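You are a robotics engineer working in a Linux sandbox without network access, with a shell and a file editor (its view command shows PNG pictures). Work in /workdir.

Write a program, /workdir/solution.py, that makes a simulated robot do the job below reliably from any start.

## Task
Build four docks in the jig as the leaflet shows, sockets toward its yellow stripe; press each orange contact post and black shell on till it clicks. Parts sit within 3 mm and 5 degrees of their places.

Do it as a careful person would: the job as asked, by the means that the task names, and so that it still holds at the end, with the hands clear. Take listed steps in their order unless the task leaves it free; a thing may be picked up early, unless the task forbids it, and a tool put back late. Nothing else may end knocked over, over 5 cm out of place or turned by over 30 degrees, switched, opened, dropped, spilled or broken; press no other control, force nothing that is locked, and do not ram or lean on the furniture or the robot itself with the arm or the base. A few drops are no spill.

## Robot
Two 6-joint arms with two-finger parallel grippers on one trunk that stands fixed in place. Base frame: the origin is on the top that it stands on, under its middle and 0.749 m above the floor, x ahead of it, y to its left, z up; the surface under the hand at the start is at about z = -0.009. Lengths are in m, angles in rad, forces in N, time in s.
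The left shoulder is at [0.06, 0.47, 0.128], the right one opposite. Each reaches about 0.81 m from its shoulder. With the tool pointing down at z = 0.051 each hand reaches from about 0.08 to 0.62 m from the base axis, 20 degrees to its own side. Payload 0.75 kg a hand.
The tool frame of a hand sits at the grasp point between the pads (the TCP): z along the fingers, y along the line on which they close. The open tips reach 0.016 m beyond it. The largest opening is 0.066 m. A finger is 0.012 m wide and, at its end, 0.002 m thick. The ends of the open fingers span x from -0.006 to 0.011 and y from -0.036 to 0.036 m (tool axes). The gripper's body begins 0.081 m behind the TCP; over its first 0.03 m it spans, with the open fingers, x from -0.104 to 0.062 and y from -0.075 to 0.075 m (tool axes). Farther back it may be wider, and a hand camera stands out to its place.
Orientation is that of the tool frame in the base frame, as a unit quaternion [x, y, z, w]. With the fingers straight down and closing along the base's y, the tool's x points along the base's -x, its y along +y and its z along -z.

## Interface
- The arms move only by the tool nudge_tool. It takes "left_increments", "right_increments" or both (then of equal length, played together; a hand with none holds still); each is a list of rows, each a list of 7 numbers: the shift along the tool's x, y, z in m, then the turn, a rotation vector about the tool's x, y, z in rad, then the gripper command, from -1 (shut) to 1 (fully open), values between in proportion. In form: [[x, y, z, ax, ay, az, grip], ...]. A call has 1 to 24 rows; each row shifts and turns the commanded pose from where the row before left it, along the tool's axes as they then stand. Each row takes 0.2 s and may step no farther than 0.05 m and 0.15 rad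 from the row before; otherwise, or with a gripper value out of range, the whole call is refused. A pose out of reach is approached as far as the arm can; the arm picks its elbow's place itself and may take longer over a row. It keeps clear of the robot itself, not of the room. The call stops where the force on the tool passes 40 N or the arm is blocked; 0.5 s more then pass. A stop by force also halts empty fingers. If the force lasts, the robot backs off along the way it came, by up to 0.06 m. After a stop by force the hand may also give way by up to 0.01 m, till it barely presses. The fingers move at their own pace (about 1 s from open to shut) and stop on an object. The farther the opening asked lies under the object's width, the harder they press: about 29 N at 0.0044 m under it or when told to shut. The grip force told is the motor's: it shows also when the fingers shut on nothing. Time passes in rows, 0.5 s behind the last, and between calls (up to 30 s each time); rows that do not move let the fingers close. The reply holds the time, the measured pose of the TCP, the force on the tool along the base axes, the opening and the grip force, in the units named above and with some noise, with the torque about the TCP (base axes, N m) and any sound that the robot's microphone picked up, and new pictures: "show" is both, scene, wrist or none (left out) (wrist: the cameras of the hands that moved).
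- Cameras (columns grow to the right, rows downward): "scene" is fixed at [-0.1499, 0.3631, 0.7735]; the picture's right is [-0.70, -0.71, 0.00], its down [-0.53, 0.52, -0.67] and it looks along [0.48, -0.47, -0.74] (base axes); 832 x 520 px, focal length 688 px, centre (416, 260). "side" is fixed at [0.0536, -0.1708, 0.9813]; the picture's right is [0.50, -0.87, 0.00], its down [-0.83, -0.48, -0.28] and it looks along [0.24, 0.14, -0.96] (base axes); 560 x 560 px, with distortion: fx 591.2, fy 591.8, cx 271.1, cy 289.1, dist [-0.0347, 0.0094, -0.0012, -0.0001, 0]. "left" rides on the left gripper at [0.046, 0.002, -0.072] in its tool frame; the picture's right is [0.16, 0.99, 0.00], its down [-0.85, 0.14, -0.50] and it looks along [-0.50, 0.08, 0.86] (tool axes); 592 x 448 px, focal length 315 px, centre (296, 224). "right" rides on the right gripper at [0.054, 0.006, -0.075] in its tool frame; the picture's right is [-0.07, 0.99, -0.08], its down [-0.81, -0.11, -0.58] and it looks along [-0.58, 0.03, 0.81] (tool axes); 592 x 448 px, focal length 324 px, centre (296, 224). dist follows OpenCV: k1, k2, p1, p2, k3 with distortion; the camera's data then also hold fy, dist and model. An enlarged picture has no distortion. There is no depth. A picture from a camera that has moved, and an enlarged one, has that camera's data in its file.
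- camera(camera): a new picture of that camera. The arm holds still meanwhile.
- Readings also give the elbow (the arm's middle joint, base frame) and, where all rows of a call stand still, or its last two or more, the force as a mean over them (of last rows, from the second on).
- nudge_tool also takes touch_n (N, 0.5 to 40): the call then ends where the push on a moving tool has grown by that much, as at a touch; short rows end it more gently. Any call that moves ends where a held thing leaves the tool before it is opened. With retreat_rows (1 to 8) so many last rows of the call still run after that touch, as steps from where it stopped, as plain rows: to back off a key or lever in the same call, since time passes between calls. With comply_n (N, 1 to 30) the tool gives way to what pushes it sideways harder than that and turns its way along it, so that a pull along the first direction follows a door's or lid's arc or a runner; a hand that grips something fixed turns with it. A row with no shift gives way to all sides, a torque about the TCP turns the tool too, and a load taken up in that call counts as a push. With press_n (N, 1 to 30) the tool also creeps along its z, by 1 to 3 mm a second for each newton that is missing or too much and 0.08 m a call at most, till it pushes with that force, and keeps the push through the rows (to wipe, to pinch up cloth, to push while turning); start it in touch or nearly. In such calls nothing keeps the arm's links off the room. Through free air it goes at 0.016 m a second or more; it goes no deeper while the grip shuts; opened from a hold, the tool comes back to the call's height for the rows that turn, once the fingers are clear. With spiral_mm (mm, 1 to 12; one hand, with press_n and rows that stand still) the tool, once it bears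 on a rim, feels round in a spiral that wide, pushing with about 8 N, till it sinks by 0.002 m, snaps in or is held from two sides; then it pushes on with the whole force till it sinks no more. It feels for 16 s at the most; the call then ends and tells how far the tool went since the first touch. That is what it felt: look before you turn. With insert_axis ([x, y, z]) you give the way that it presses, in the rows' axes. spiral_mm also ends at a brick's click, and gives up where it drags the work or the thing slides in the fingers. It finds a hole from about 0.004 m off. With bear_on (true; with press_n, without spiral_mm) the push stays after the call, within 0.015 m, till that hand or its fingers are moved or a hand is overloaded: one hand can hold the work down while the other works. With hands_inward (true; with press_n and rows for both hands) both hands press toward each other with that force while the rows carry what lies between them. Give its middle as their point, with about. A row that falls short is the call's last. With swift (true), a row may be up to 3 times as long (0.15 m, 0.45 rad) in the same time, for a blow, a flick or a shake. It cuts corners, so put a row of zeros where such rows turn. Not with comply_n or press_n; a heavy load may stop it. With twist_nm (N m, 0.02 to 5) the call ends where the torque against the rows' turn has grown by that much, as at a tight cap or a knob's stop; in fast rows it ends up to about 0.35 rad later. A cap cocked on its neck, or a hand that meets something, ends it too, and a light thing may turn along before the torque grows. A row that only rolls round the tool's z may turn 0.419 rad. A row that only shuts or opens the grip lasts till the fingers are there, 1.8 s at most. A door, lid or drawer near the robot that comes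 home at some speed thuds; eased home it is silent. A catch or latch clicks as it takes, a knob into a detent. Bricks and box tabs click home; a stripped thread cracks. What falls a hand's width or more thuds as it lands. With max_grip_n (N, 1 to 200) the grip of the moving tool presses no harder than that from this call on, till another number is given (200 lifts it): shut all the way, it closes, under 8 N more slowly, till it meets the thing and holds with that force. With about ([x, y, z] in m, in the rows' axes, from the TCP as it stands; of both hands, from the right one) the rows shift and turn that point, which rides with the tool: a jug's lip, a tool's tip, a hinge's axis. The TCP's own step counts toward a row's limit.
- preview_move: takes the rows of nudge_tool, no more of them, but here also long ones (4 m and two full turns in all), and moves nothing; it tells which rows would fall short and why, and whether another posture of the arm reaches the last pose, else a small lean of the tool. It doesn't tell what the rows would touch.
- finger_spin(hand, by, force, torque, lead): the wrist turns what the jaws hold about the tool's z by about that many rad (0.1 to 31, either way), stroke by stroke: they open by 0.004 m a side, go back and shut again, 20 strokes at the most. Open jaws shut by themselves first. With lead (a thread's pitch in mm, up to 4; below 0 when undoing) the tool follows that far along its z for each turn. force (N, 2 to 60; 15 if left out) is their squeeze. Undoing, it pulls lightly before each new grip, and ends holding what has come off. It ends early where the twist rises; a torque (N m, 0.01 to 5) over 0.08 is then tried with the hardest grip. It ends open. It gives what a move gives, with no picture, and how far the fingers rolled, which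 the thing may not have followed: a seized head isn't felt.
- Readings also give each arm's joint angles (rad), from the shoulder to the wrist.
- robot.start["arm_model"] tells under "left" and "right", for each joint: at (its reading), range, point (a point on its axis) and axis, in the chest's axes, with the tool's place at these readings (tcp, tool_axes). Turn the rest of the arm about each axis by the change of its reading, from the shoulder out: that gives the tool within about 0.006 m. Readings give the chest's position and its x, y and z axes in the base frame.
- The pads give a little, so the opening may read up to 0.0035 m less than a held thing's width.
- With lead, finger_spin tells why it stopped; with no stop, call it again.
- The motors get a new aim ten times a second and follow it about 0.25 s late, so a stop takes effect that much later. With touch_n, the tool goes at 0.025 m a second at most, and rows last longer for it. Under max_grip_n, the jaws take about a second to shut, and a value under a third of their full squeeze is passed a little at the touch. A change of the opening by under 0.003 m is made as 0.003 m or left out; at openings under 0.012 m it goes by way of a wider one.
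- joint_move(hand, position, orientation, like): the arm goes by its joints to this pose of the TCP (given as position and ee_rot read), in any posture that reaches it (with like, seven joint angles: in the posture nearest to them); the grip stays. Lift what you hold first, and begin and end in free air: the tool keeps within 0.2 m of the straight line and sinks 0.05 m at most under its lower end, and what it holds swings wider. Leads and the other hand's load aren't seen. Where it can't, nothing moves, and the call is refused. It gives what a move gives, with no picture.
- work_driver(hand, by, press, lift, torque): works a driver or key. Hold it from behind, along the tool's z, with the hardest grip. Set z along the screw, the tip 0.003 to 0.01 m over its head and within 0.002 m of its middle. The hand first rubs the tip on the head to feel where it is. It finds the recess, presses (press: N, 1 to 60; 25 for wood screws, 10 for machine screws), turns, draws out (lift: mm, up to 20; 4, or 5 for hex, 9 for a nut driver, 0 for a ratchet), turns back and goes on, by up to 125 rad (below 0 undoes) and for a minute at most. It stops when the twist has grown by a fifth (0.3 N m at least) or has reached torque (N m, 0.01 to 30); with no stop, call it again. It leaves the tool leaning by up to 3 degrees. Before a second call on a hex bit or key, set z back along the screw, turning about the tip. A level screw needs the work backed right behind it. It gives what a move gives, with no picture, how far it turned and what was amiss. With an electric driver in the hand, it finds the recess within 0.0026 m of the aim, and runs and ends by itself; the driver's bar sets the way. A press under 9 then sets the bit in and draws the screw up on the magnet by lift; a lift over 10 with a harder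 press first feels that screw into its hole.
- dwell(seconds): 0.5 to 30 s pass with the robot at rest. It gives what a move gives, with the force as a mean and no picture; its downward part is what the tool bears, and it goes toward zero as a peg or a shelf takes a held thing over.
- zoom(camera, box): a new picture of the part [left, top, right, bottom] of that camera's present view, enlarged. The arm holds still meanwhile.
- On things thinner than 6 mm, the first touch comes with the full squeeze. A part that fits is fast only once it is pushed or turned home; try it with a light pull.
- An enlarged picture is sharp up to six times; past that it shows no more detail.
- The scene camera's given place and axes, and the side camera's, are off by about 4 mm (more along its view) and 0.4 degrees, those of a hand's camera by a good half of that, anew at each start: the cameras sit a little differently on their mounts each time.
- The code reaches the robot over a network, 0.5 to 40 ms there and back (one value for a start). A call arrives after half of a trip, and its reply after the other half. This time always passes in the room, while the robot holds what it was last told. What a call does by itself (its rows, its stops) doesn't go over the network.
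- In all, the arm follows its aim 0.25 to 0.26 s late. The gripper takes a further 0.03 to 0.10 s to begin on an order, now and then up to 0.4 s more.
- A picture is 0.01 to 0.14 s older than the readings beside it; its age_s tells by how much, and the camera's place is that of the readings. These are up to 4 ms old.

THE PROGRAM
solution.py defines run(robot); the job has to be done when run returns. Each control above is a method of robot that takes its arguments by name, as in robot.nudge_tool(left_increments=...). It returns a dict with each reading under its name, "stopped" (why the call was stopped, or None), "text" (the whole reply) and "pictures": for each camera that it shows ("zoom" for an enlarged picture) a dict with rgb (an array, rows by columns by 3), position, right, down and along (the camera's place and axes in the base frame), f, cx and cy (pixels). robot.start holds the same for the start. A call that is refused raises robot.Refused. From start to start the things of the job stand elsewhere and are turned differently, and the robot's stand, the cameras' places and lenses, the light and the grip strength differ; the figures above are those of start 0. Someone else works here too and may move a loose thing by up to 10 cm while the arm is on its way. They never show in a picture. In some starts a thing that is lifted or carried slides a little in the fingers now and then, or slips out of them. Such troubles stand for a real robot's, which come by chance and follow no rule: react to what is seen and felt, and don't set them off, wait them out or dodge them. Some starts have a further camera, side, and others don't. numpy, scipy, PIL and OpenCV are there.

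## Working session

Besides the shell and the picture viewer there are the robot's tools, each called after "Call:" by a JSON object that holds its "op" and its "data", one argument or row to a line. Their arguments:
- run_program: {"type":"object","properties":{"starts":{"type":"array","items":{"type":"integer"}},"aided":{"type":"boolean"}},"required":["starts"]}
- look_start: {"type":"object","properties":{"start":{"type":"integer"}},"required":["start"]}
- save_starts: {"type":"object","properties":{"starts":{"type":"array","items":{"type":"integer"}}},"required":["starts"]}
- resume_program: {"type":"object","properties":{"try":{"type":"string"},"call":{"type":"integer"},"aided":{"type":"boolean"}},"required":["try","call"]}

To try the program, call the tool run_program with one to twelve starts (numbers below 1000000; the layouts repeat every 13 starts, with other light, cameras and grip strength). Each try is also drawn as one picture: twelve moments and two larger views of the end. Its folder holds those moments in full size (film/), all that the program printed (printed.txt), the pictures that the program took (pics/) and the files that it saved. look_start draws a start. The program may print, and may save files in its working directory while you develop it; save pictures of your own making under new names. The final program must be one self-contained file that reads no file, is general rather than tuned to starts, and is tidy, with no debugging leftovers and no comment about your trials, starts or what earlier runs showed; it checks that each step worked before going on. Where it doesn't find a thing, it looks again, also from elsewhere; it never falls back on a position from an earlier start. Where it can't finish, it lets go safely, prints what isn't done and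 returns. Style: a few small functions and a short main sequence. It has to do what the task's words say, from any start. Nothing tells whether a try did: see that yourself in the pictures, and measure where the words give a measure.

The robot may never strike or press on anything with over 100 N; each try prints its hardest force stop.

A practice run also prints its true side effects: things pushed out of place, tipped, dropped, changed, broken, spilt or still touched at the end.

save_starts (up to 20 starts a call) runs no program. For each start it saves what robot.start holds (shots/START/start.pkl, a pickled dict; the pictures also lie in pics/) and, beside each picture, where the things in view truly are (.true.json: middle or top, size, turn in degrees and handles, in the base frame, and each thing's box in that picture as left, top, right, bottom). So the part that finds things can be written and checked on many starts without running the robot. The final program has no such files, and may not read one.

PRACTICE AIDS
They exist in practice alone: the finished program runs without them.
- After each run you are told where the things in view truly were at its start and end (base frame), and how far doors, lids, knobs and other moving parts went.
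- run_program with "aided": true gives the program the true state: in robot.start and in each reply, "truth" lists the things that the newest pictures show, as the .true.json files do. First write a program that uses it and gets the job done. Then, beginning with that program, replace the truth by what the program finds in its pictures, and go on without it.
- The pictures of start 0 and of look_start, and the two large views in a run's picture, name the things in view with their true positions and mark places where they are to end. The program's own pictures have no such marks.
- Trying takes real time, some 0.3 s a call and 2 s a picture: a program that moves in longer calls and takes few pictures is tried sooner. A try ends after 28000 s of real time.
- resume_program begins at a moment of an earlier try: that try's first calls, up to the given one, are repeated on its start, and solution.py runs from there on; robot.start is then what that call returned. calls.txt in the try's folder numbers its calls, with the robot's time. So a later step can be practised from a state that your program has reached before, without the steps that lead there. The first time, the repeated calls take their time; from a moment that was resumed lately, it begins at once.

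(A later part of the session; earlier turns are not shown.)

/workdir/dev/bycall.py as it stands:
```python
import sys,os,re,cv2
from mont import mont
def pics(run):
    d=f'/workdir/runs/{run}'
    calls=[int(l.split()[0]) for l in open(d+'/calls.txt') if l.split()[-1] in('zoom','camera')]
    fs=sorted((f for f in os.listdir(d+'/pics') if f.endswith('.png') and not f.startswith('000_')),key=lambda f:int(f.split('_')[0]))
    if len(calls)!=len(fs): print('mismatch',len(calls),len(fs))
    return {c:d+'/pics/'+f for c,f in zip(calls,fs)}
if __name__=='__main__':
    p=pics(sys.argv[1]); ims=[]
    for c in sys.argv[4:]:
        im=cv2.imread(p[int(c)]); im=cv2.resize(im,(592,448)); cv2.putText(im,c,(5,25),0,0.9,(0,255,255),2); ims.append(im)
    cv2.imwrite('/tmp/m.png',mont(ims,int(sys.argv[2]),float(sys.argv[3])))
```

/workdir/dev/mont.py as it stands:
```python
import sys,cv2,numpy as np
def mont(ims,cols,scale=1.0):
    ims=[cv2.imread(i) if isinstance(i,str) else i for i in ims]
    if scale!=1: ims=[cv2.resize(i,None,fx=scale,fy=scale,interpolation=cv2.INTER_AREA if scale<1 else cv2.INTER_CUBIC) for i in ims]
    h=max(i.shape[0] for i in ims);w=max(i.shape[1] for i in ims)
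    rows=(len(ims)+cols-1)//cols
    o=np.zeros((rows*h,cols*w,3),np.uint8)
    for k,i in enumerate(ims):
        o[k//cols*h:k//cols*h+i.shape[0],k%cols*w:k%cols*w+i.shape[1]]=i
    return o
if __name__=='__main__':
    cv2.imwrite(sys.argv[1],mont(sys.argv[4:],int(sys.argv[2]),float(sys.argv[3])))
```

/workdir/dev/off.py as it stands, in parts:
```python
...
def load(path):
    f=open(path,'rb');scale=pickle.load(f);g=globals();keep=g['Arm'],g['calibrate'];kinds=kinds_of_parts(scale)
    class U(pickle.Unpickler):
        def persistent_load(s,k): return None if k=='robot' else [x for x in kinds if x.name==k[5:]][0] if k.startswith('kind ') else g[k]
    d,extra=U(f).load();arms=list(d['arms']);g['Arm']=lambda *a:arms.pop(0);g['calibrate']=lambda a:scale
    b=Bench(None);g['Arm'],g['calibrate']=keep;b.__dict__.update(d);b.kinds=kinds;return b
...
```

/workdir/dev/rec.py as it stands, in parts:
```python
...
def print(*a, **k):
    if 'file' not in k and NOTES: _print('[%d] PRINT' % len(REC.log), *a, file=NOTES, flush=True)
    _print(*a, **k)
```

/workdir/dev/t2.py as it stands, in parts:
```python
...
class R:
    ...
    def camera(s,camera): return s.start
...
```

View /workdir/runs/041_start409/film.png

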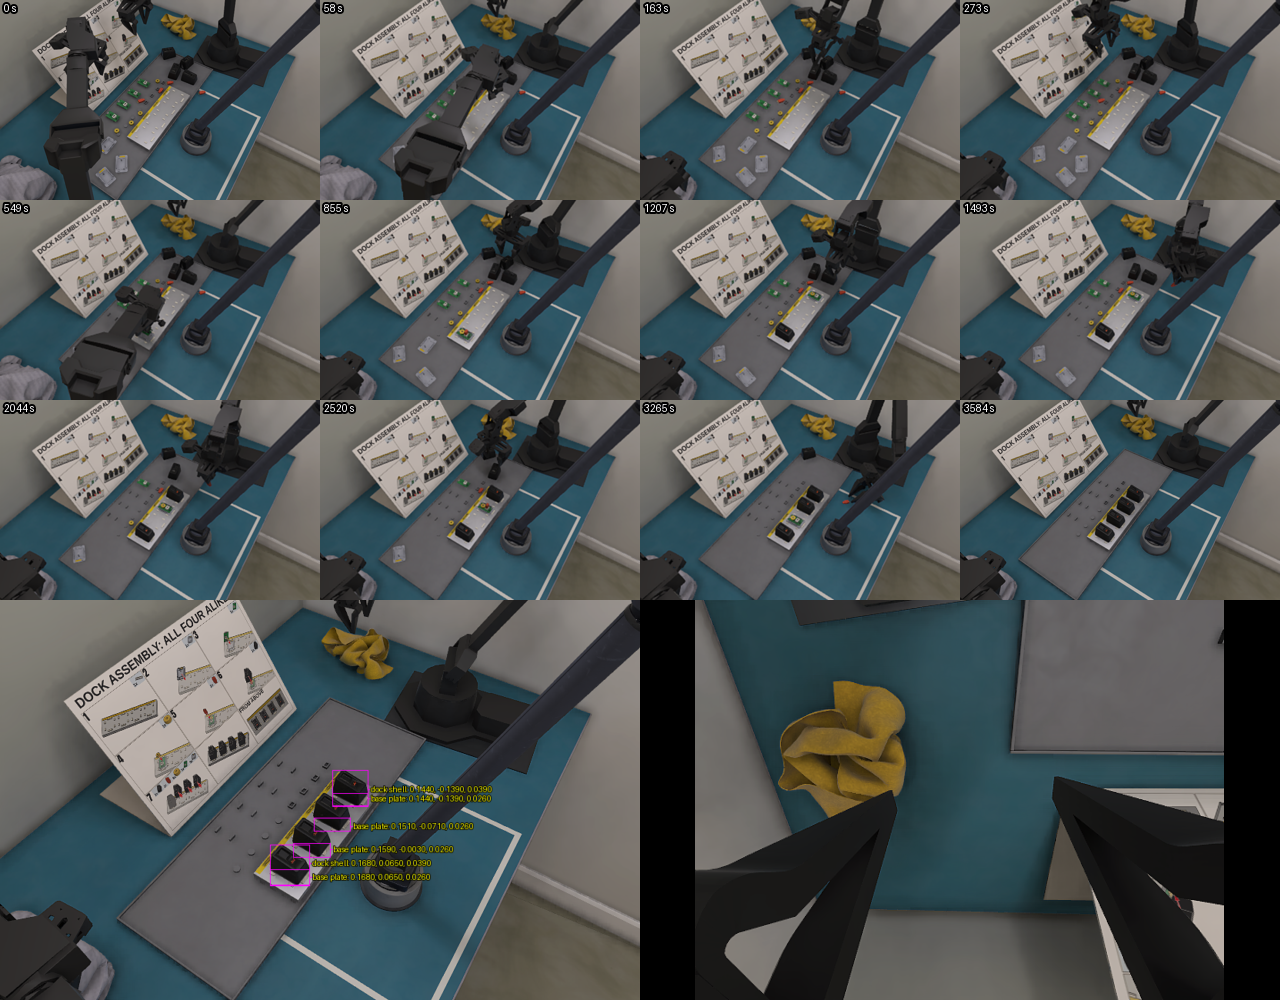

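```bash
cd /workdir/dev; cat > z10.py <<'EOF'
import sys,cv2,numpy as np
from bycall import pics
from mont import mont
ims=[]
for s in eval(sys.argv[2]):
    run='%s_start%d'%(sys.argv[1],s);P=pics(run);S=sorted(P)
    z=[c for c,n in zip(S,S[1:]) if 'zoom' in P[c] and 'zoom' not in P[n]]
    cams=[c for c in S if 'zoom' not in P[c]][-8:]
    for k in range(4):
        c=S[S.index(cams[2*k+1])-1];im=cv2.imread(P[c]);im=(255*(im/255.)**.6).astype('uint8');h,w=im.shape[:2]
        im=cv2.resize(im[:,w//8:-w//8],(200,200),interpolation=cv2.INTER_AREA);cv2.putText(im,'%d/%d'%(s,k+1),(3,14),0,.5,(0,0,255),2);ims.append(im)
cv2.imwrite('/tmp/m.png',mont(ims,8,1))
EOF
python z10.py 041 "range(400,410)"; grep -n -i "stop" ../runs/041_start409/calls.txt ../runs/041_start402/calls.txt | cut -c1-220
```

```text
(no output)
```

View /tmp/m.png

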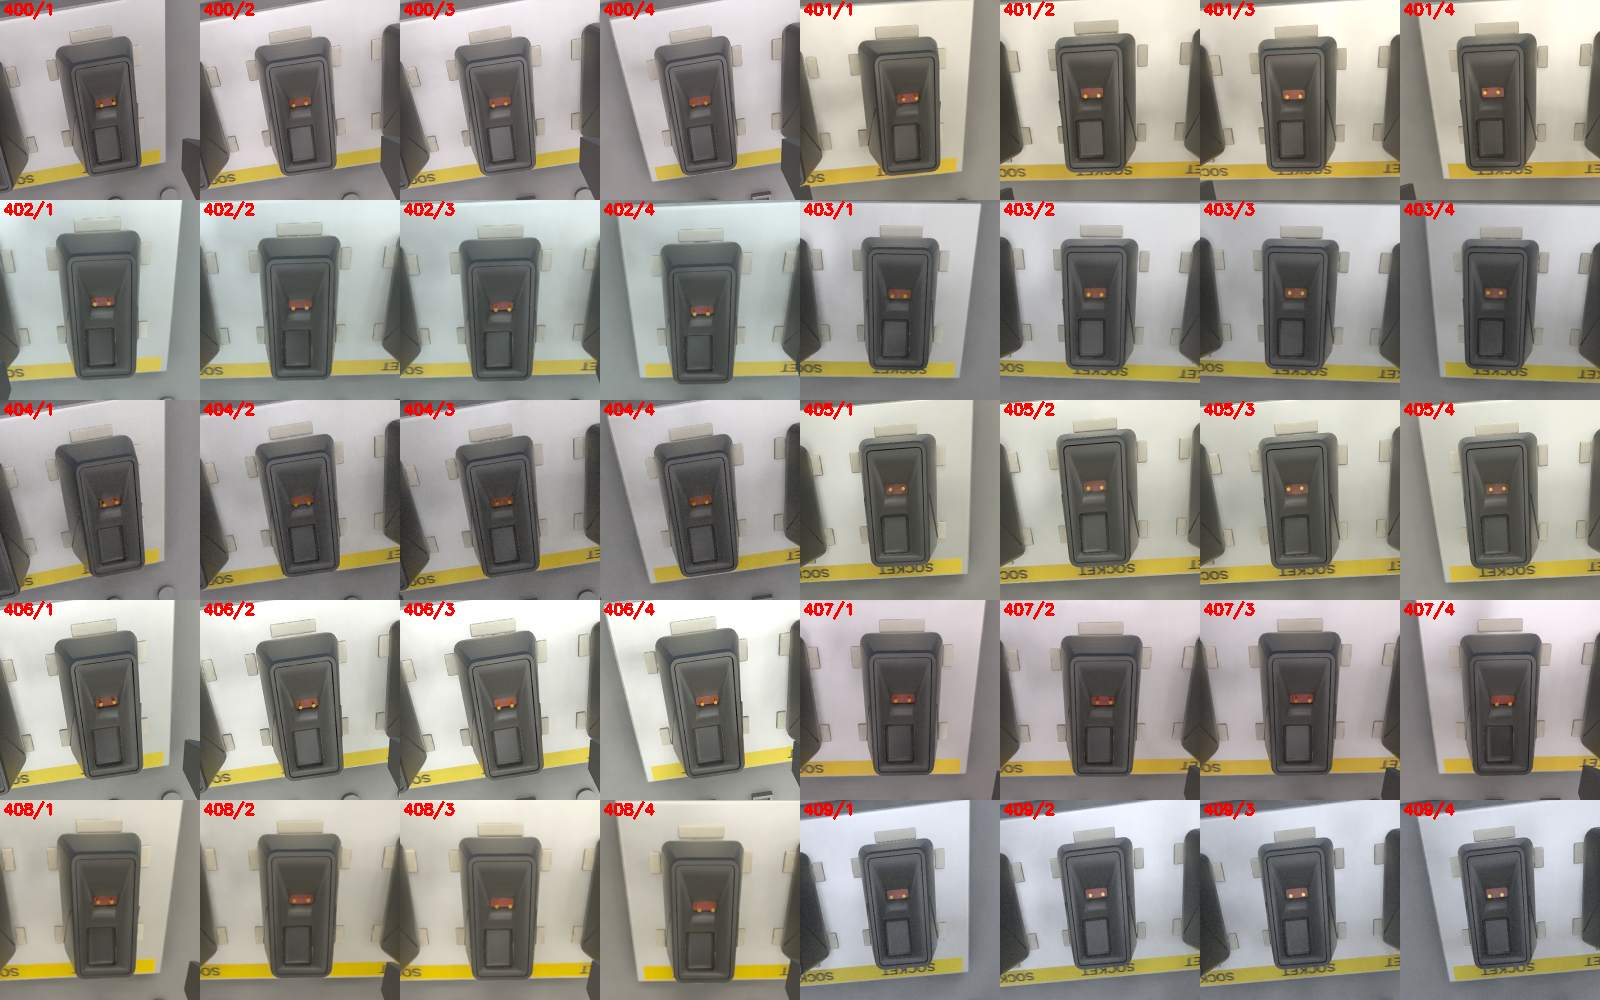

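Call:
{"op": "run_program", "data": {
  "starts": [410,411,412]
}}

```text
start 410: the program ran to its end; ended at 2859 s after 1247 calls; force stops 0; side effects: none; picture: runs/042_start410/film.png
truly, at the start (base frame, m): base plate middle [0.263, 0.23, 0.007], turned 118.0 degrees; circuit board middle [0.393, 0.143, 0.009], turned -86.0 degrees; ring weight middle [0.344, 0.19, 0.001], turned 167.0 degrees; base plate middle [0.239, 0.457, 0.001], turned -144.0 degrees; circuit board middle [0.399, 0.073, 0.009], turned -86.0 degrees; ring weight middle [0.324, 0.143, 0.005], turned -86.0 degrees; base plate middle [0.341, 0.252, 0.007], turned 180.0 degrees; circuit board middle [0.404, 0.003, 0.009], turned -86.0 degrees; ring weight middle [0.327, 0.099, 0.005], turned -86.0 degrees; base plate middle [0.389, 0.323, 0.007], turned -84.0 degrees; circuit board middle [0.409, -0.067, 0.009], turned -86.0 degrees; ring weight middle [0.343, -0.024, 0.005], turned 111.0 degrees; contact post middle [0.307, 0.177, 0.002], turned 62.0 degrees; dock shell middle [0.284, -0.181, 0.018], turned -53.0 degrees; contact post middle [0.354, -0.065, 0.002], turned -150.0 degrees; dock shell middle [0.288, -0.265, 0.018], turned 178.0 degrees
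truly, at the end (base frame, m): base plate middle [0.241, 0.061, 0.021], turned -86.0 degrees; circuit board middle [0.238, 0.133, 0.021], turned -86.0 degrees; ring weight middle [0.247, 0.135, 0.022], turned 161.0 degrees; base plate middle [0.253, -0.082, 0.021], turned -86.0 degrees; circuit board middle [0.242, 0.061, 0.021], turned -86.0 degrees; ring weight middle [0.252, 0.062, 0.022], turned -47.0 degrees; base plate middle [0.236, 0.134, 0.021], turned -86.0 degrees; circuit board middle [0.248, -0.011, 0.021], turned -86.0 degrees; ring weight middle [0.263, -0.081, 0.022], turned -84.0 degrees; base plate middle [0.247, -0.011, 0.021], turned -86.0 degrees; circuit board middle [0.254, -0.082, 0.021], turned -86.0 degrees; ring weight middle [0.258, -0.01, 0.022], turned 46.0 degrees; contact post middle [0.238, -0.012, 0.036], turned 94.0 degrees; dock shell middle [0.241, 0.061, 0.035], turned -86.0 degrees; contact post middle [0.244, -0.083, 0.036], turned 94.0 degrees; dock shell middle [0.236, 0.134, 0.035], turned -86.0 degrees
Setback: the left arm stopped: stopped in row 2 (left hand): the held thing left the tool; the commanded pose is now the measured one.
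Dock 1 is done.
Dock 2 is done.
Dock 3 is done.
Dock 4 is done.

start 411: the program ran to its end; ended at 2575 s after 1162 calls; force stops 0; side effects: none; picture: runs/042_start411/film.png
truly, at the start (base frame, m): base plate middle [0.295, 0.168, 0.015], turned 142.0 degrees; circuit board middle [0.426, 0.04, 0.017], turned -97.0 degrees; ring weight middle [0.364, 0.098, 0.013], turned -97.0 degrees; base plate middle [0.333, 0.24, 0.015], turned 175.0 degrees; circuit board middle [0.418, -0.03, 0.017], turned -97.0 degrees; ring weight middle [0.369, 0.04, 0.009], turned 151.0 degrees; base plate middle [0.383, 0.15, 0.015], turned -70.0 degrees; circuit board middle [0.41, -0.099, 0.017], turned -97.0 degrees; ring weight middle [0.344, 0.024, 0.009], turned -62.0 degrees; base plate middle [0.432, 0.23, 0.015], turned -48.0 degrees; circuit board middle [0.402, -0.168, 0.017], turned -97.0 degrees; ring weight middle [0.349, -0.035, 0.013], turned -97.0 degrees; contact post middle [0.359, -0.074, 0.01], turned -141.0 degrees; dock shell middle [0.245, -0.263, 0.026], turned 151.0 degrees; contact post middle [0.327, -0.132, 0.021], turned 71.0 degrees; dock shell middle [0.223, -0.354, 0.026], turned 78.0 degrees
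truly, at the end (base frame, m): base plate middle [0.246, -0.153, 0.028], turned -97.0 degrees; ring weight middle [0.281, 0.059, 0.029], turned -71.0 degrees; base plate middle [0.254, -0.082, 0.028], turned -97.0 degrees; circuit board middle [0.263, -0.01, 0.029], turned -97.0 degrees; ring weight middle [0.273, -0.011, 0.029], turned 178.0 degrees; base plate middle [0.271, 0.06, 0.028], turned -97.0 degrees; circuit board middle [0.256, -0.082, 0.029], turned -97.0 degrees; ring weight middle [0.265, -0.083, 0.029], turned -28.0 degrees; base plate middle [0.262, -0.011, 0.028], turned -97.0 degrees; circuit board middle [0.246, -0.153, 0.029], turned -96.0 degrees; ring weight middle [0.256, -0.155, 0.029], turned -97.0 degrees; contact post middle [0.254, -0.009, 0.044], turned 83.0 degrees; dock shell middle [0.271, 0.06, 0.043], turned -97.0 degrees; contact post middle [0.262, 0.062, 0.044], turned 84.0 degrees; dock shell middle [0.246, -0.153, 0.043], turned -97.0 degrees; contact post middle [0.236, -0.152, 0.044], turned 84.0 degrees
Setback: a post is not where it was.
Dock 1 is done.
Dock 2 is done.
Dock 3 is done.
Dock 4 is done.

start 412: the program ran to its end; ended at 2714 s after 1225 calls; force stops 0; side effects: none; picture: runs/042_start412/film.png
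truly, at the start (base frame, m): base plate middle [0.219, 0.169, 0.007], turned 31.0 degrees; circuit board middle [0.351, 0.068, 0.009], turned -90.0 degrees; ring weight middle [0.294, 0.103, 0.001], turned 60.0 degrees; base plate middle [0.22, 0.258, 0.007], turned -97.0 degrees; circuit board middle [0.344, 0.004, 0.009], turned -56.0 degrees; ring weight middle [0.283, 0.074, 0.005], turned -90.0 degrees; base plate middle [0.311, 0.161, 0.007], turned 119.0 degrees; circuit board middle [0.35, -0.069, 0.009], turned -90.0 degrees; ring weight middle [0.283, 0.031, 0.005], turned -90.0 degrees; base plate middle [0.319, 0.265, 0.007], turned -83.0 degrees; circuit board middle [0.362, -0.142, 0.009], turned 59.0 degrees; ring weight middle [0.286, -0.028, 0.001], turned 46.0 degrees; contact post middle [0.295, -0.117, 0.002], turned -82.0 degrees; dock shell middle [0.214, -0.247, 0.018], turned 86.0 degrees; contact post middle [0.298, -0.091, 0.002], turned 158.0 degrees; dock shell middle [0.212, -0.324, 0.018], turned -8.0 degrees
truly, at the end (base frame, m): base plate middle [0.197, 0.001, 0.02], turned -90.0 degrees; circuit board middle [0.198, 0.0, 0.021], turned -90.0 degrees; ring weight middle [0.206, -0.07, 0.021], turned 119.0 degrees; base plate middle [0.197, 0.072, 0.02], turned -90.0 degrees; circuit board middle [0.197, 0.072, 0.021], turned -90.0 degrees; ring weight middle [0.207, 0.072, 0.021], turned -115.0 degrees; base plate middle [0.196, -0.069, 0.02], turned -90.0 degrees; circuit board middle [0.197, -0.07, 0.021], turned -90.0 degrees; ring weight middle [0.21, -0.135, 0.026], turned 163.0 degrees; base plate middle [0.196, -0.14, 0.02], turned -90.0 degrees; circuit board middle [0.197, -0.14, 0.021], turned -92.0 degrees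; ring weight middle [0.207, 0.0, 0.021], turned 136.0 degrees; contact post middle [0.189, 0.0, 0.036], turned 90.0 degrees; dock shell middle [0.197, 0.072, 0.034], turned -90.0 degrees; contact post middle [0.188, -0.07, 0.036], turned -90.0 degrees; dock shell middle [0.196, -0.14, 0.034], turned -90.0 degrees
Setback: a plate is not where it was.
Setback: the left arm stopped: stopped in row 22 (left hand): the held thing left the tool; the commanded pose is now the measured one.
Dock 1 is done.
Dock 2 is done.
Dock 3 is done.
Dock 4 is done.
```

```bash
cd /workdir/dev; for s in 402 409; do echo $s; grep -n "joint_move" ../runs/041_start$s/calls.txt | cut -d: -f2 | awk '{printf "%s ",$1}'; echo; python - <<EOF
from bycall import pics
P=pics('041_start$s');L=[l.split() for l in open('/workdir/runs/041_start$s/calls.txt') if l.split()[0].isdigit()]
K={int(l[0]):l[-1] for l in L};S=sorted(P)
for a,b,c,d in zip(S,S[1:],S[2:],S[3:]):
    if (K[b],K[c])==('zoom','camera') and c-b<=3 and 140<c<S[-1]-30 and any(K.get(x)=='joint_move' for x in range(b-10,b)): print('review at',c,[x for x in S if c-60<x<c+8])
EOF
done
```

```text
402
1 2 92 120 218 311 350 546 600 640 676 846 870 989 1188 
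review at 880 [827, 830, 834, 849, 850, 854, 856, 865, 874, 877, 878, 880, 881, 885, 887]
409
1 2 94 121 157 169 347 685 734 898 1053 1099 1142 1184 1443 
review at 908 [849, 852, 859, 869, 885, 905, 906, 908, 911, 912]
```

```bash
cd /workdir/dev; python - <<'EOF'
from bycall import pics
import json,numpy as np
P=pics('042_start412')
for c in sorted(P):
    if 330<c<680:
        p=json.load(open(P[c][:-4]+'.json'));print(c,P[c].split('_')[-1][0],(np.array(p['position'])*1e3).round().astype(int).tolist(),end=' | ')
EOF
grep "joint_move" ../runs/042_start412/calls.txt | awk '{printf "%s ",$1}'
```

```text
338 r [131, -139, 211] | 341 r [139, 87, 234] | 342 z [139, 87, 234] | 351 l [252, 41, 275] | 352 z [252, 41, 275] | 353 z [252, 41, 275] | 354 z [252, 41, 275] | 355 z [252, 41, 275] | 356 z [252, 41, 275] | 359 l [258, 217, 275] | 360 z [258, 217, 275] | 361 z [258, 217, 275] | 362 z [258, 217, 275] | 364 l [153, 218, 276] | 365 z [153, 218, 276] | 368 l [282, 263, 185] | 369 z [282, 263, 185] | 372 z [275, 258, 124] | 376 z [275, 258, 108] | 386 z [274, 260, 102] | 393 z [151, -67, 115] | 408 r [145, -100, 194] | 409 z [145, -100, 194] | 412 z [145, -70, 141] | 415 z [145, -68, 124] | 424 z [145, -67, 118] | 428 z [144, -139, 116] | 430 z [144, -138, 109] | 432 z [144, -138, 108] | 434 z [144, -138, 104] | 438 z [143, -138, 139] | 441 r [304, -144, 196] | 442 z [304, -144, 196] | 447 z [409, -175, 120] | 449 z [409, -176, 106] | 456 z [410, -175, 107] | 462 z [134, -138, 135] | 464 z [135, -137, 127] | 466 z [135, -138, 111] | 470 z [135, -137, 136] | 473 r [229, -31, 198] | 474 z [229, -31, 198] | 477 z [235, 29, 125] | 480 z [233, 30, 104] | 487 z [234, 30, 106] | 492 z [155, -137, 133] | 494 z [154, -138, 125] | 496 z [154, -139, 111] | 500 z [154, -138, 134] | 502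 r [222, -144, 197] | 503 z [222, -144, 197] | 504 z [222, -144, 197] | 507 z [232, -148, 139] | 510 z [230, -148, 123] | 516 z [231, -147, 113] | 520 z [135, -140, 144] | 522 z [134, -137, 133] | 526 z [134, -138, 132] | 529 z [134, -138, 132] | 531 z [134, -137, 124] | 537 r [246, -257, 198] | 538 z [246, -257, 198] | 542 z [217, -275, 154] | 545 z [218, -275, 131] | 551 z [220, -276, 114] | 557 z [240, -190, 172] | 560 z [239, -142, 163] | 562 z [244, -143, 142] | 564 z [243, -144, 142] | 566 z [242, -144, 122] | 571 z [242, -144, 123] | 573 z [241, -144, 123] | 575 z [242, -144, 115] | 589 l [275, 157, 186] | 590 z [275, 157, 186] | 591 z [275, 157, 186] | 596 z [353, 188, 122] | 599 z [355, 190, 106] | 608 z [355, 190, 100] | 615 z [153, -69, 116] | 617 z [153, -68, 107] | 619 z [153, -67, 102] | 623 z [153, -67, 132] | 633 r [293, -70, 198] | 634 z [293, -70, 198] | 637 z [276, -69, 118] | 640 z [278, -69, 102] | 647 z [280, -67, 101] | 651 z [123, -67, 124] | 653 z [123, -68, 117] | 655 z [124, -68, 101] | 659 z [124, -68, 126] | 669 l [257, 101, 187] | 670 z [257, 101, 187] | 674 z [271, 145, 114] | 677 z [272, 146, 98] | 1 2 91 117 216 333 347 404 585 629 665 742 838 862 942 1225 
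```

```bash
cd /workdir/dev; python bycall.py 042_start412 4 0.68 470 474 477 480 487 492 494 496 500 520 531 557
```

```text
(no output)
```

View /tmp/m.png

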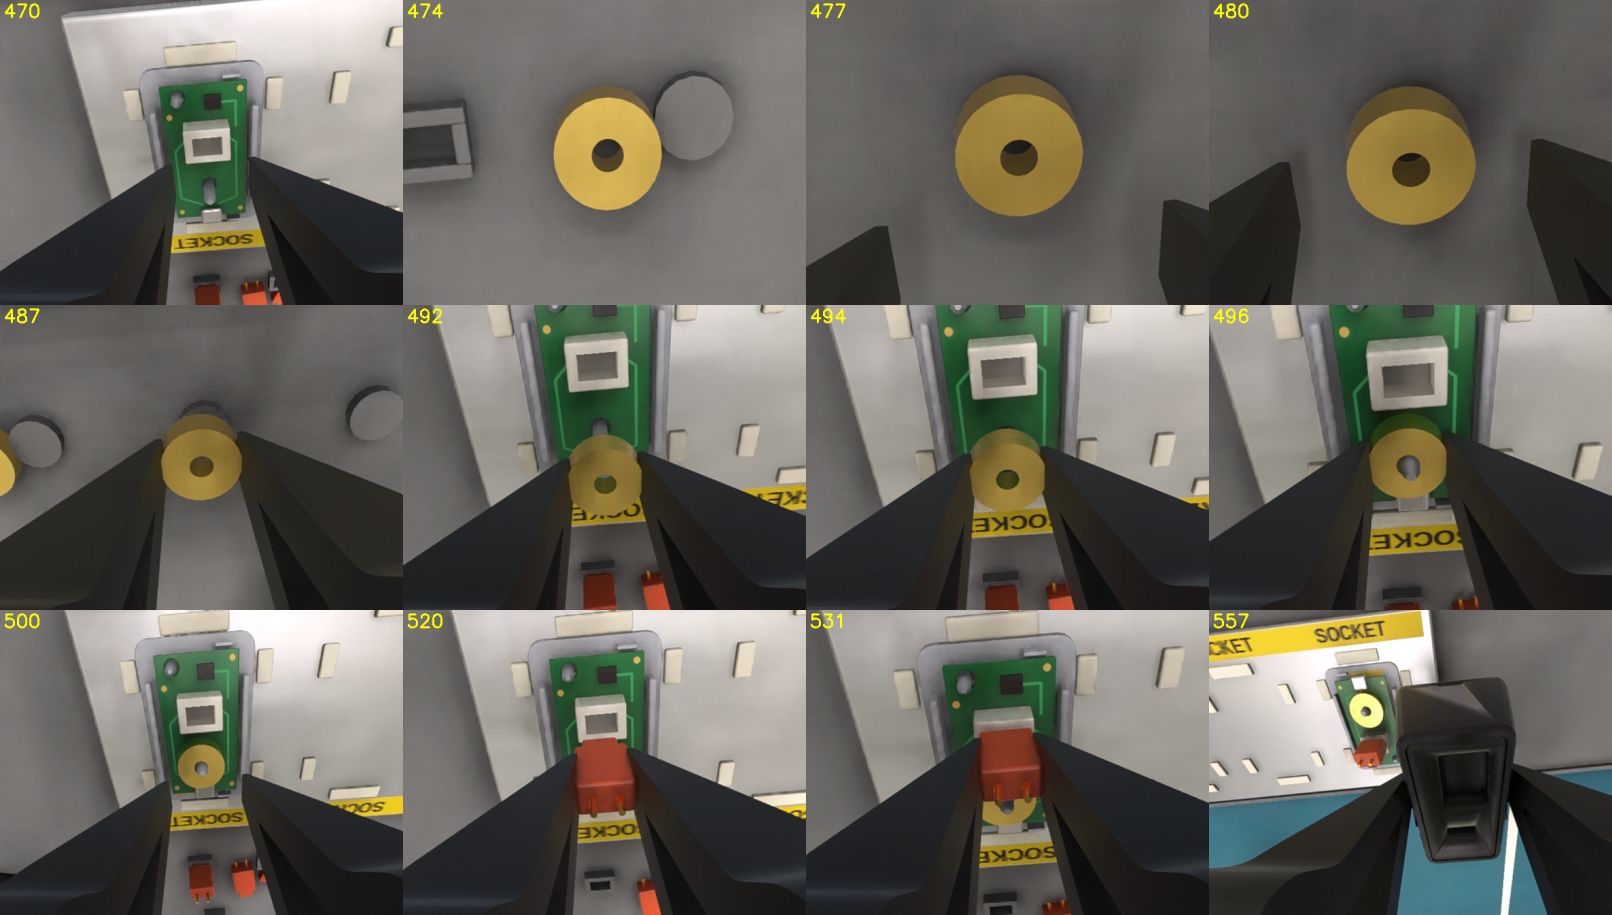

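```bash
cd /workdir/dev; python bycall.py 042_start412 4 0.68 557 560 562 564 566 571 573 575; awk '$1>=555 && $1<=590' ../runs/042_start412/calls.txt | tr -s ' ' | tr '\n' ';'; head -3 ../runs/042_start412/calls.txt; cat mr.py mr4.py
```

```text
555 1216.5 s nudge_tool;556 1221.4 s nudge_tool;557 1221.5 s zoom;558 1225.2 s nudge_tool;559 1226.6 s nudge_tool;560 1226.6 s zoom;561 1230.7 s nudge_tool;562 1230.8 s zoom;563 1232.9 s nudge_tool;564 1233.0 s zoom;565 1236.2 s nudge_tool;566 1236.2 s zoom;567 1237.7 s nudge_tool;568 1238.6 s nudge_tool;569 1239.6 s nudge_tool;570 1240.5 s nudge_tool;571 1240.5 s zoom;572 1242.0 s nudge_tool;573 1242.0 s zoom;574 1245.5 s nudge_tool;575 1245.5 s zoom;576 1247.3 s nudge_tool;577 1248.7 s nudge_tool;578 1250.0 s nudge_tool;579 1251.3 s nudge_tool;580 1252.8 s nudge_tool;581 1257.8 s nudge_tool;582 1263.4 s nudge_tool;583 1268.7 s nudge_tool;584 1274.0 s nudge_tool;585 1274.8 s joint_move;586 1280.2 s nudge_tool;587 1285.5 s nudge_tool;588 1286.8 s nudge_tool;589 1286.9 s camera;590 1287.0 s zoom;1 1.8 s joint_move
2 3.7 s joint_move
3 9.1 s nudge_tool
def set_up(robot):
    return restore()[0]
def main(robot):
    bench = restore()[0]
    nest = [n for n in range(4) if len(bench.docks[n]) == 3][0]
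    bench.attempt(advance, nest); print([len(d) for d in bench.docks])
```

View /tmp/m.png

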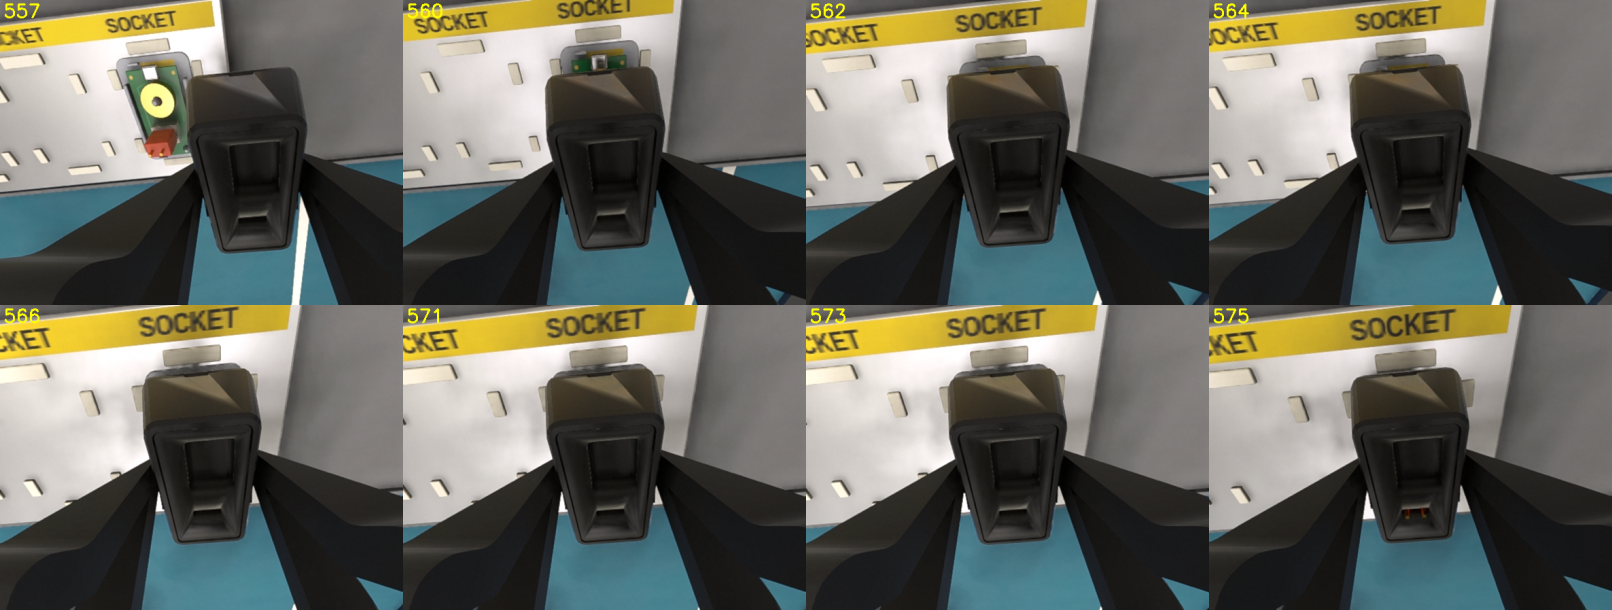

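```bash
cd /workdir; cp solution.py solution_041.py; cat > solution.py <<'EOF'
def run(robot):
    r = robot.camera(camera="right")
    for t in r.get("truth", []) if isinstance(r.get("truth"), list) else [r.get("truth")]:
        print(str(t)[:3000])
EOF
```

```text
(no output)
```

Call:
{"op": "resume_program", "data": {
  "try": "042_start412",
  "call": 580,
  "aided": true
}}

```text
start 412: the program ran to its end; ended at 1253 s after 1 calls; force stops 0; side effects: none; picture: runs/043_start412/film.png
truly, at the start (base frame, m): base plate middle [0.219, 0.169, 0.007], turned 31.0 degrees; circuit board middle [0.351, 0.068, 0.009], turned -90.0 degrees; ring weight middle [0.294, 0.103, 0.001], turned 60.0 degrees; base plate middle [0.22, 0.258, 0.007], turned -97.0 degrees; circuit board middle [0.344, 0.004, 0.009], turned -56.0 degrees; ring weight middle [0.283, 0.074, 0.005], turned -90.0 degrees; base plate middle [0.311, 0.161, 0.007], turned 119.0 degrees; circuit board middle [0.35, -0.069, 0.009], turned -90.0 degrees; ring weight middle [0.283, 0.031, 0.005], turned -90.0 degrees; base plate middle [0.319, 0.265, 0.007], turned -83.0 degrees; circuit board middle [0.362, -0.142, 0.009], turned 59.0 degrees; ring weight middle [0.286, -0.028, 0.001], turned 46.0 degrees; contact post middle [0.295, -0.117, 0.002], turned -82.0 degrees; dock shell middle [0.214, -0.247, 0.018], turned 86.0 degrees; contact post middle [0.298, -0.091, 0.002], turned 158.0 degrees; dock shell middle [0.212, -0.324, 0.018], turned -8.0 degrees
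truly, at the end (base frame, m): base plate middle [0.229, 0.264, 0.007], turned 46.0 degrees; circuit board middle [0.351, 0.068, 0.009], turned -90.0 degrees; ring weight middle [0.294, 0.103, 0.001], turned 60.0 degrees; base plate middle [0.197, 0.072, 0.02], turned -90.0 degrees; circuit board middle [0.197, 0.073, 0.021], turned -90.0 degrees; ring weight middle [0.206, 0.072, 0.021], turned -115.0 degrees; base plate middle [0.311, 0.161, 0.007], turned 119.0 degrees; circuit board middle [0.35, -0.069, 0.009], turned -90.0 degrees; ring weight middle [0.205, -0.139, 0.021], turned -72.0 degrees; base plate middle [0.195, -0.14, 0.02], turned -90.0 degrees; circuit board middle [0.195, -0.139, 0.021], turned -90.0 degrees; ring weight middle [0.286, -0.028, 0.001], turned 46.0 degrees; contact post middle [0.296, -0.117, 0.002], turned -82.0 degrees; dock shell middle [0.197, 0.072, 0.034], turned -90.0 degrees; contact post middle [0.298, -0.091, 0.002], turned 158.0 degrees; dock shell middle [0.195, -0.14, 0.034], turned -90.0 degrees
{'name': 'base plate', 'centre': [0.229, 0.264, 0.007], 'size': [0.041, 0.062, 0.019], 'yaw': 46.0, 'tilt': 0, 'foot_top_z': [-0.003, 0.016]}
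{'name': 'circuit board', 'centre': [0.351, 0.068, 0.009], 'size': [0.029, 0.054, 0.01], 'yaw': -90.0, 'tilt': 0, 'foot_top_z': [0.004, 0.014]}
{'name': 'ring weight', 'centre': [0.294, 0.103, 0.001], 'size': [0.018, 0.018, 0.008], 'yaw': 60.0, 'tilt': 0, 'foot_top_z': [-0.003, 0.005]}
{'name': 'base plate', 'centre': [0.197, 0.072, 0.02], 'size': [0.041, 0.062, 0.019], 'yaw': -90.0, 'tilt': 0, 'foot_top_z': [0.011, 0.03]}
{'name': 'circuit board', 'centre': [0.197, 0.073, 0.021], 'size': [0.029, 0.054, 0.01], 'yaw': -90.0, 'tilt': 0, 'foot_top_z': [0.016, 0.026]}
{'name': 'ring weight', 'centre': [0.206, 0.072, 0.021], 'size': [0.018, 0.018, 0.008], 'yaw': -115.0, 'tilt': 0, 'foot_top_z': [0.017, 0.025]}
{'name': 'base plate', 'centre': [0.311, 0.161, 0.007], 'size': [0.041, 0.062, 0.019], 'yaw': 119.0, 'tilt': 0, 'foot_top_z': [-0.003, 0.016]}
{'name': 'circuit board', 'centre': [0.35, -0.069, 0.009], 'size': [0.029, 0.054, 0.01], 'yaw': -90.0, 'tilt': 0, 'foot_top_z': [0.004, 0.014]}
{'name': 'ring weight', 'centre': [0.205, -0.139, 0.021], 'size': [0.018, 0.018, 0.008], 'yaw': -72.0, 'tilt': 0, 'foot_top_z': [0.017, 0.025]}
{'name': 'base plate', 'centre': [0.195, -0.14, 0.02], 'size': [0.041, 0.062, 0.019], 'yaw': -90.0, 'tilt': 0, 'foot_top_z': [0.011, 0.03]}
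{'name': 'circuit board', 'centre': [0.195, -0.139, 0.021], 'size': [0.029, 0.054, 0.01], 'yaw': -90.0, 'tilt': 0, 'foot_top_z': [0.016, 0.026]}
{'name': 'ring weight', 'centre': [0.286, -0.028, 0.001], 'size': [0.018, 0.018, 0.008], 'yaw': 46.0, 'tilt': 0, 'foot_top_z': [-0.003, 0.005]}
{'name': 'contact post', 'centre': [0.296, -0.117, 0.002], 'size': [0.013, 0.009, 0.032], 'yaw': -82.0, 'tilt': 90, 'foot_top_z': [-0.003, 0.006]}
{'name': 'dock shell', 'centre': [0.197, 0.072, 0.034], 'size': [0.042, 0.063, 0.041], 'yaw': -90.0, 'tilt': 0, 'foot_top_z': [0.014, 0.055]}
{'name': 'contact post', 'centre': [0.298, -0.091, 0.002], 'size': [0.013, 0.009, 0.032], 'yaw': 158.0, 'tilt': 90, 'foot_top_z': [-0.003, 0.006]}
{'name': 'dock shell', 'centre': [0.195, -0.14, 0.034], 'size': [0.042, 0.063, 0.041], 'yaw': -90.0, 'tilt': 0, 'foot_top_z': [0.014, 0.055]}
```

```bash
cd /workdir; md5sum solution_041.py; cat > solution.py <<'EOF'
def run(robot):
    for t in robot.camera(camera="scene")["truth"]:
        if abs(t["centre"][1] + 0.14) < 0.02 and t["centre"][0] < 0.23:
            print(t["name"], t["centre"], t["yaw"], t["tilt"])
EOF
cd dev; python - <<'EOF'
from bycall import pics
import json,numpy as np
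P=pics('042_start412');last=None
for c in sorted(P):
    if 676<c:
        p=json.load(open(P[c][:-4]+'.json'));q=(np.array(p['position'])*1e3).round().astype(int).tolist()
        if q!=last: print(c,P[c].split('_')[-1][0],*q,end=' | ')
        last=q
EOF
```

```text
da64343c0b3d7f8b793b38c1a2c270be  solution_041.py
677 z 272 146 98 | 683 z 272 146 101 | 689 z 164 -68 131 | 691 z 166 -67 124 | 695 z 166 -68 122 | 697 z 165 -68 123 | 699 z 164 -68 107 | 703 z 164 -70 128 | 706 l 253 -68 187 | 716 z 341 21 59 | 718 z 338 10 46 | 725 z 336 1 45 | 731 z 236 1 134 | 747 r 137 1 200 | 752 z 144 3 156 | 754 z 144 2 138 | 762 z 144 4 129 | 766 z 137 -68 146 | 768 z 137 -69 133 | 771 z 137 -68 134 | 776 z 137 -69 126 | 787 r 243 -257 198 | 792 z 314 -213 148 | 794 z 316 -213 133 | 802 z 315 -212 115 | 808 z 240 -117 174 | 811 z 243 -69 165 | 813 z 245 -70 145 | 815 z 244 -70 142 | 817 z 243 -70 124 | 826 z 243 -71 116 | 841 l 190 261 185 | 845 z 194 296 125 | 847 z 196 298 108 | 856 z 192 296 104 | 866 l 158 0 203 | 868 l 210 84 237 | 871 l 228 92 188 | 877 z 283 53 132 | 880 z 281 50 118 | 889 z 276 50 109 | 894 z 153 2 118 | 896 z 154 2 109 | 898 z 154 2 106 | 900 z 154 2 102 | 904 z 154 2 134 | 907 l 315 66 190 | 911 z 281 69 117 | 914 z 284 69 98 | 921 z 286 69 101 | 925 z 134 3 125 | 927 z 134 4 116 | 930 z 134 3 116 | 932 z 134 3 100 | 936 z 134 2 122 | 947 r 234 -28 203 | 953 z 290 18 119 | 961 z 288 21 100 | 969 z 290 19 103 | 974 z 160 1 135 | 976 z 159 1 127 | 978 z 158 1 126 | 980 z 156 1 110 | 984 z 156 -1 131 | 988 r 235 -118 197 | 994 z 287 -71 119 | 997 z 287 -70 102 | 1003 z 288 -68 103 | 1008 z 86 -140 94 | 1018 r 34 -184 198 | 1025 z 52 -198 109 | 1029 z 65 -196 99 | 1037 z 74 -196 100 | 1044 z -14 -190 2 | 1054 r 41 -211 200 | 1061 z -64 -178 34 | 1063 z -49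 -178 22 | 1069 z -37 -180 23 | 1076 z 112 -193 122 | 1087 r 47 -149 197 | 1091 z 65 -145 135 | 1094 z 63 -144 120 | 1103 z 66 -144 110 | 1109 z 138 2 151 | 1111 z 138 1 137 | 1115 z 138 1 134 | 1117 z 139 2 127 | 1126 r 288 -318 197 | 1131 z 330 -367 147 | 1135 z 331 -369 127 | 1144 z 330 -366 110 | 1149 z 238 -49 170 | 1153 z 241 0 164 | 1155 z 243 0 147 | 1158 z 242 0 143 | 1160 z 243 -2 124 | 1165 z 242 -1 117 | 1177 r 135 70 216 | 1180 r 136 70 212 | 1182 r 134 2 211 | 1185 r 134 1 212 | 1187 r 133 -69 211 | 1190 r 132 -68 211 | 1192 r 131 -139 211 | 1196 r 132 -138 210 | 1199 z 149 -137 166 | 1201 z 147 -136 149 | 1208 z 151 -135 132 | 1212 z 146 -138 131 | 1214 z 146 -137 123 | 1216 z 146 -138 123 | 1218 z 148 -139 119 | 
```

Call:
{"op": "resume_program", "data": {
  "try": "042_start412",
  "call": 838,
  "aided": true
}}

```text
start 412: the program ran to its end; ended at 1866 s after 1 calls; force stops 0; side effects: none; picture: runs/044_start412/film.png
truly, at the start (base frame, m): base plate middle [0.219, 0.169, 0.007], turned 31.0 degrees; circuit board middle [0.351, 0.068, 0.009], turned -90.0 degrees; ring weight middle [0.294, 0.103, 0.001], turned 60.0 degrees; base plate middle [0.22, 0.258, 0.007], turned -97.0 degrees; circuit board middle [0.344, 0.004, 0.009], turned -56.0 degrees; ring weight middle [0.283, 0.074, 0.005], turned -90.0 degrees; base plate middle [0.311, 0.161, 0.007], turned 119.0 degrees; circuit board middle [0.35, -0.069, 0.009], turned -90.0 degrees; ring weight middle [0.283, 0.031, 0.005], turned -90.0 degrees; base plate middle [0.319, 0.265, 0.007], turned -83.0 degrees; circuit board middle [0.362, -0.142, 0.009], turned 59.0 degrees; ring weight middle [0.286, -0.028, 0.001], turned 46.0 degrees; contact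 post middle [0.295, -0.117, 0.002], turned -82.0 degrees; dock shell middle [0.214, -0.247, 0.018], turned 86.0 degrees; contact post middle [0.298, -0.091, 0.002], turned 158.0 degrees; dock shell middle [0.212, -0.324, 0.018], turned -8.0 degrees
truly, at the end (base frame, m): base plate middle [0.229, 0.263, 0.007], turned 46.0 degrees; circuit board middle [0.351, 0.068, 0.009], turned -90.0 degrees; ring weight middle [0.206, -0.07, 0.021], turned 119.0 degrees; base plate middle [0.197, 0.072, 0.02], turned -90.0 degrees; base plate middle [0.196, -0.069, 0.02], turned -90.0 degrees; circuit board middle [0.197, -0.07, 0.021], turned -90.0 degrees; base plate middle [0.195, -0.14, 0.02], turned -90.0 degrees; ring weight middle [0.286, -0.028, 0.001], turned 46.0 degrees; contact post middle [0.296, -0.117, 0.002], turned -82.0 degrees; dock shell middle [0.197, 0.072, 0.034], turned -90.0 degrees; contact post middle [0.188, -0.07, 0.036], turned -90.0 degrees; dock shell middle [0.195, -0.14, 0.034], turned -90.0 degrees; dock shell middle [0.196, -0.069, 0.034], turned -90.0 degrees; dock shell middle [0.347, -0.322, 0.018], turned 164.0 degrees; grey t-shirt middle [0.402, 0.452, 0.035], its own corners (two of the hem, then the upper outer ends) [[0.409, 0.359, -0.006], [0.384, 0.462, -0.007], [0.526, 0.371, 0.004], [0.342, 0.384, -0.007]], the middle of its top edge [0.434, 0.561, -0.004], 12% lying open; polishing cloth middle [0.412, -0.543, 0.014], its own corners [[0.411, -0.519, -0.006], [0.316, -0.55, -0.008], [0.434, -0.51, 0.042], [0.527, -0.556, -0.008]], 19% lying open
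base plate [0.195, -0.14, 0.02] -90.0 0
dock shell [0.195, -0.14, 0.034] -90.0 0
contact post [0.186, -0.139, 0.036] -90.0 0
```

```bash
cd /workdir; cp solution_041.py solution.py; cd dev; python bycall.py 042_start412 4 0.68 1192 1193 1194 1196 1199 1201 1208 1212 1214 1216 1218 2>&1 | tail -1 || true; awk '$1>=1190' ../runs/042_start412/calls.txt | tr -s ' ' | tr '\n' ';'
```

```text
1190 2643.3 s camera;1191 2646.7 s nudge_tool;1192 2646.8 s camera;1193 2646.8 s zoom;1194 2648.3 s zoom;1195 2651.3 s nudge_tool;1196 2651.3 s camera;1197 2654.2 s nudge_tool;1198 2655.8 s nudge_tool;1199 2655.8 s zoom;1200 2659.6 s nudge_tool;1201 2659.6 s zoom;1202 2664.4 s nudge_tool;1203 2665.4 s nudge_tool;1204 2666.7 s nudge_tool;1205 2669.0 s nudge_tool;1206 2670.3 s nudge_tool;1207 2672.5 s nudge_tool;1208 2672.5 s zoom;1209 2675.0 s nudge_tool;1210 2676.7 s nudge_tool;1211 2679.2 s nudge_tool;1212 2679.3 s zoom;1213 2683.4 s nudge_tool;1214 2683.4 s zoom;1215 2686.8 s nudge_tool;1216 2686.8 s zoom;1217 2691.5 s nudge_tool;1218 2691.5 s zoom;1219 2693.4 s nudge_tool;1220 2694.9 s nudge_tool;1221 2699.7 s nudge_tool;1222 2705.1 s nudge_tool;1223 2710.4 s nudge_tool;1224 2713.5 s nudge_tool;1225 2714.3 s joint_move;
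```

View /tmp/m.png

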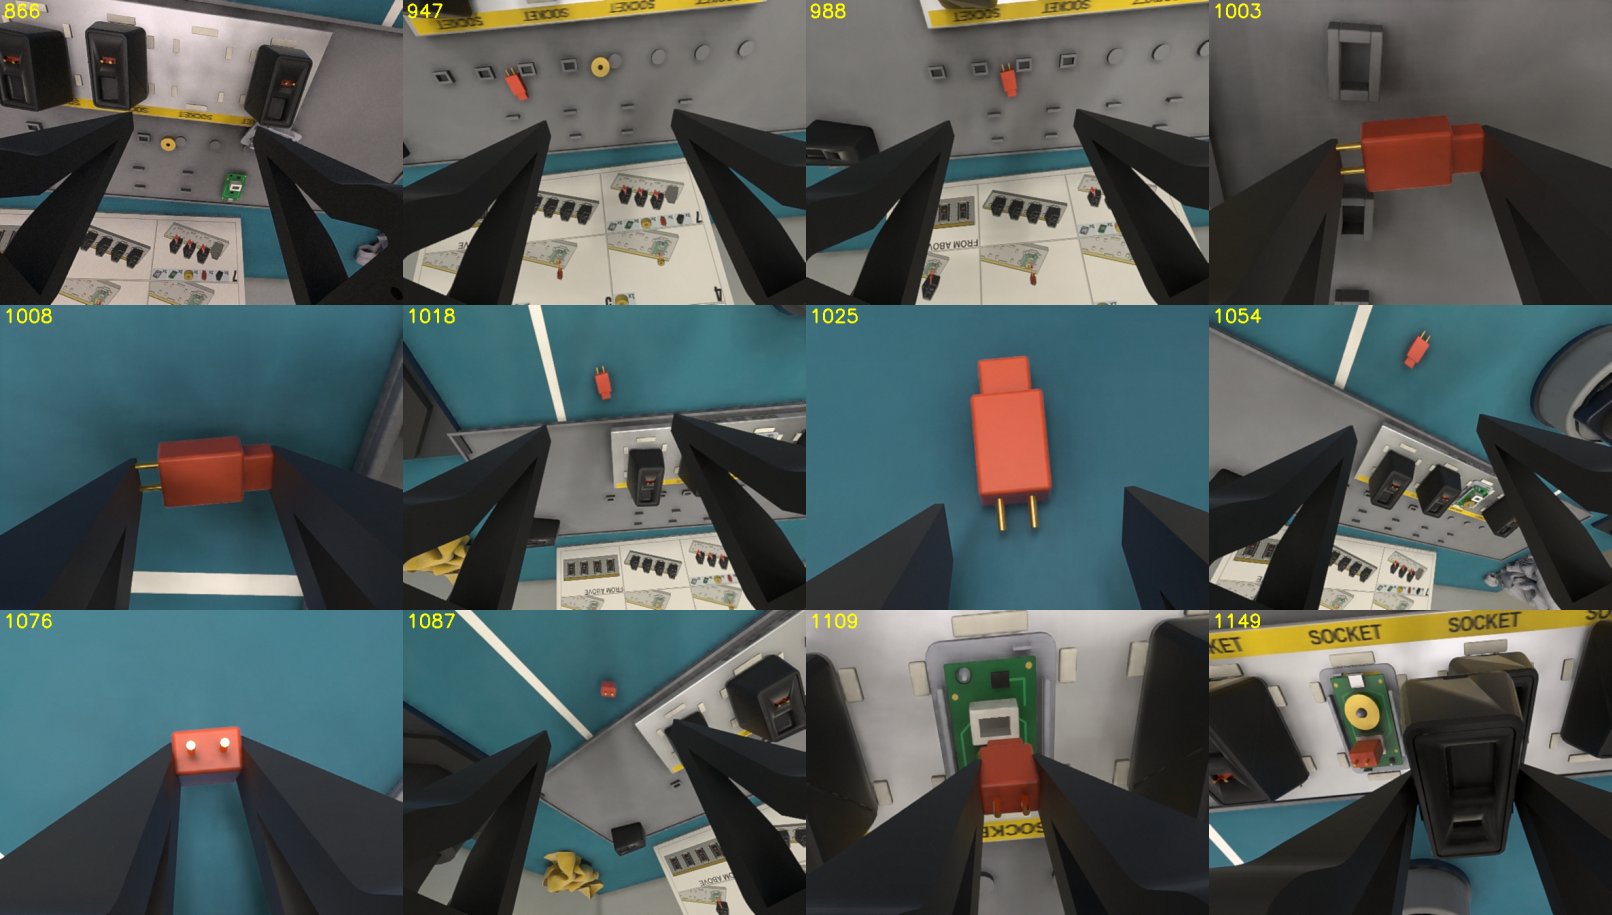

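```bash
cd /workdir; md5sum solution.py; cd dev; python bycall.py 042_start412 4 0.68 866 947 988 1003 1008 1018 1025 1054 1076 1087 1109 1149
```

```text
da64343c0b3d7f8b793b38c1a2c270be  solution.py
```

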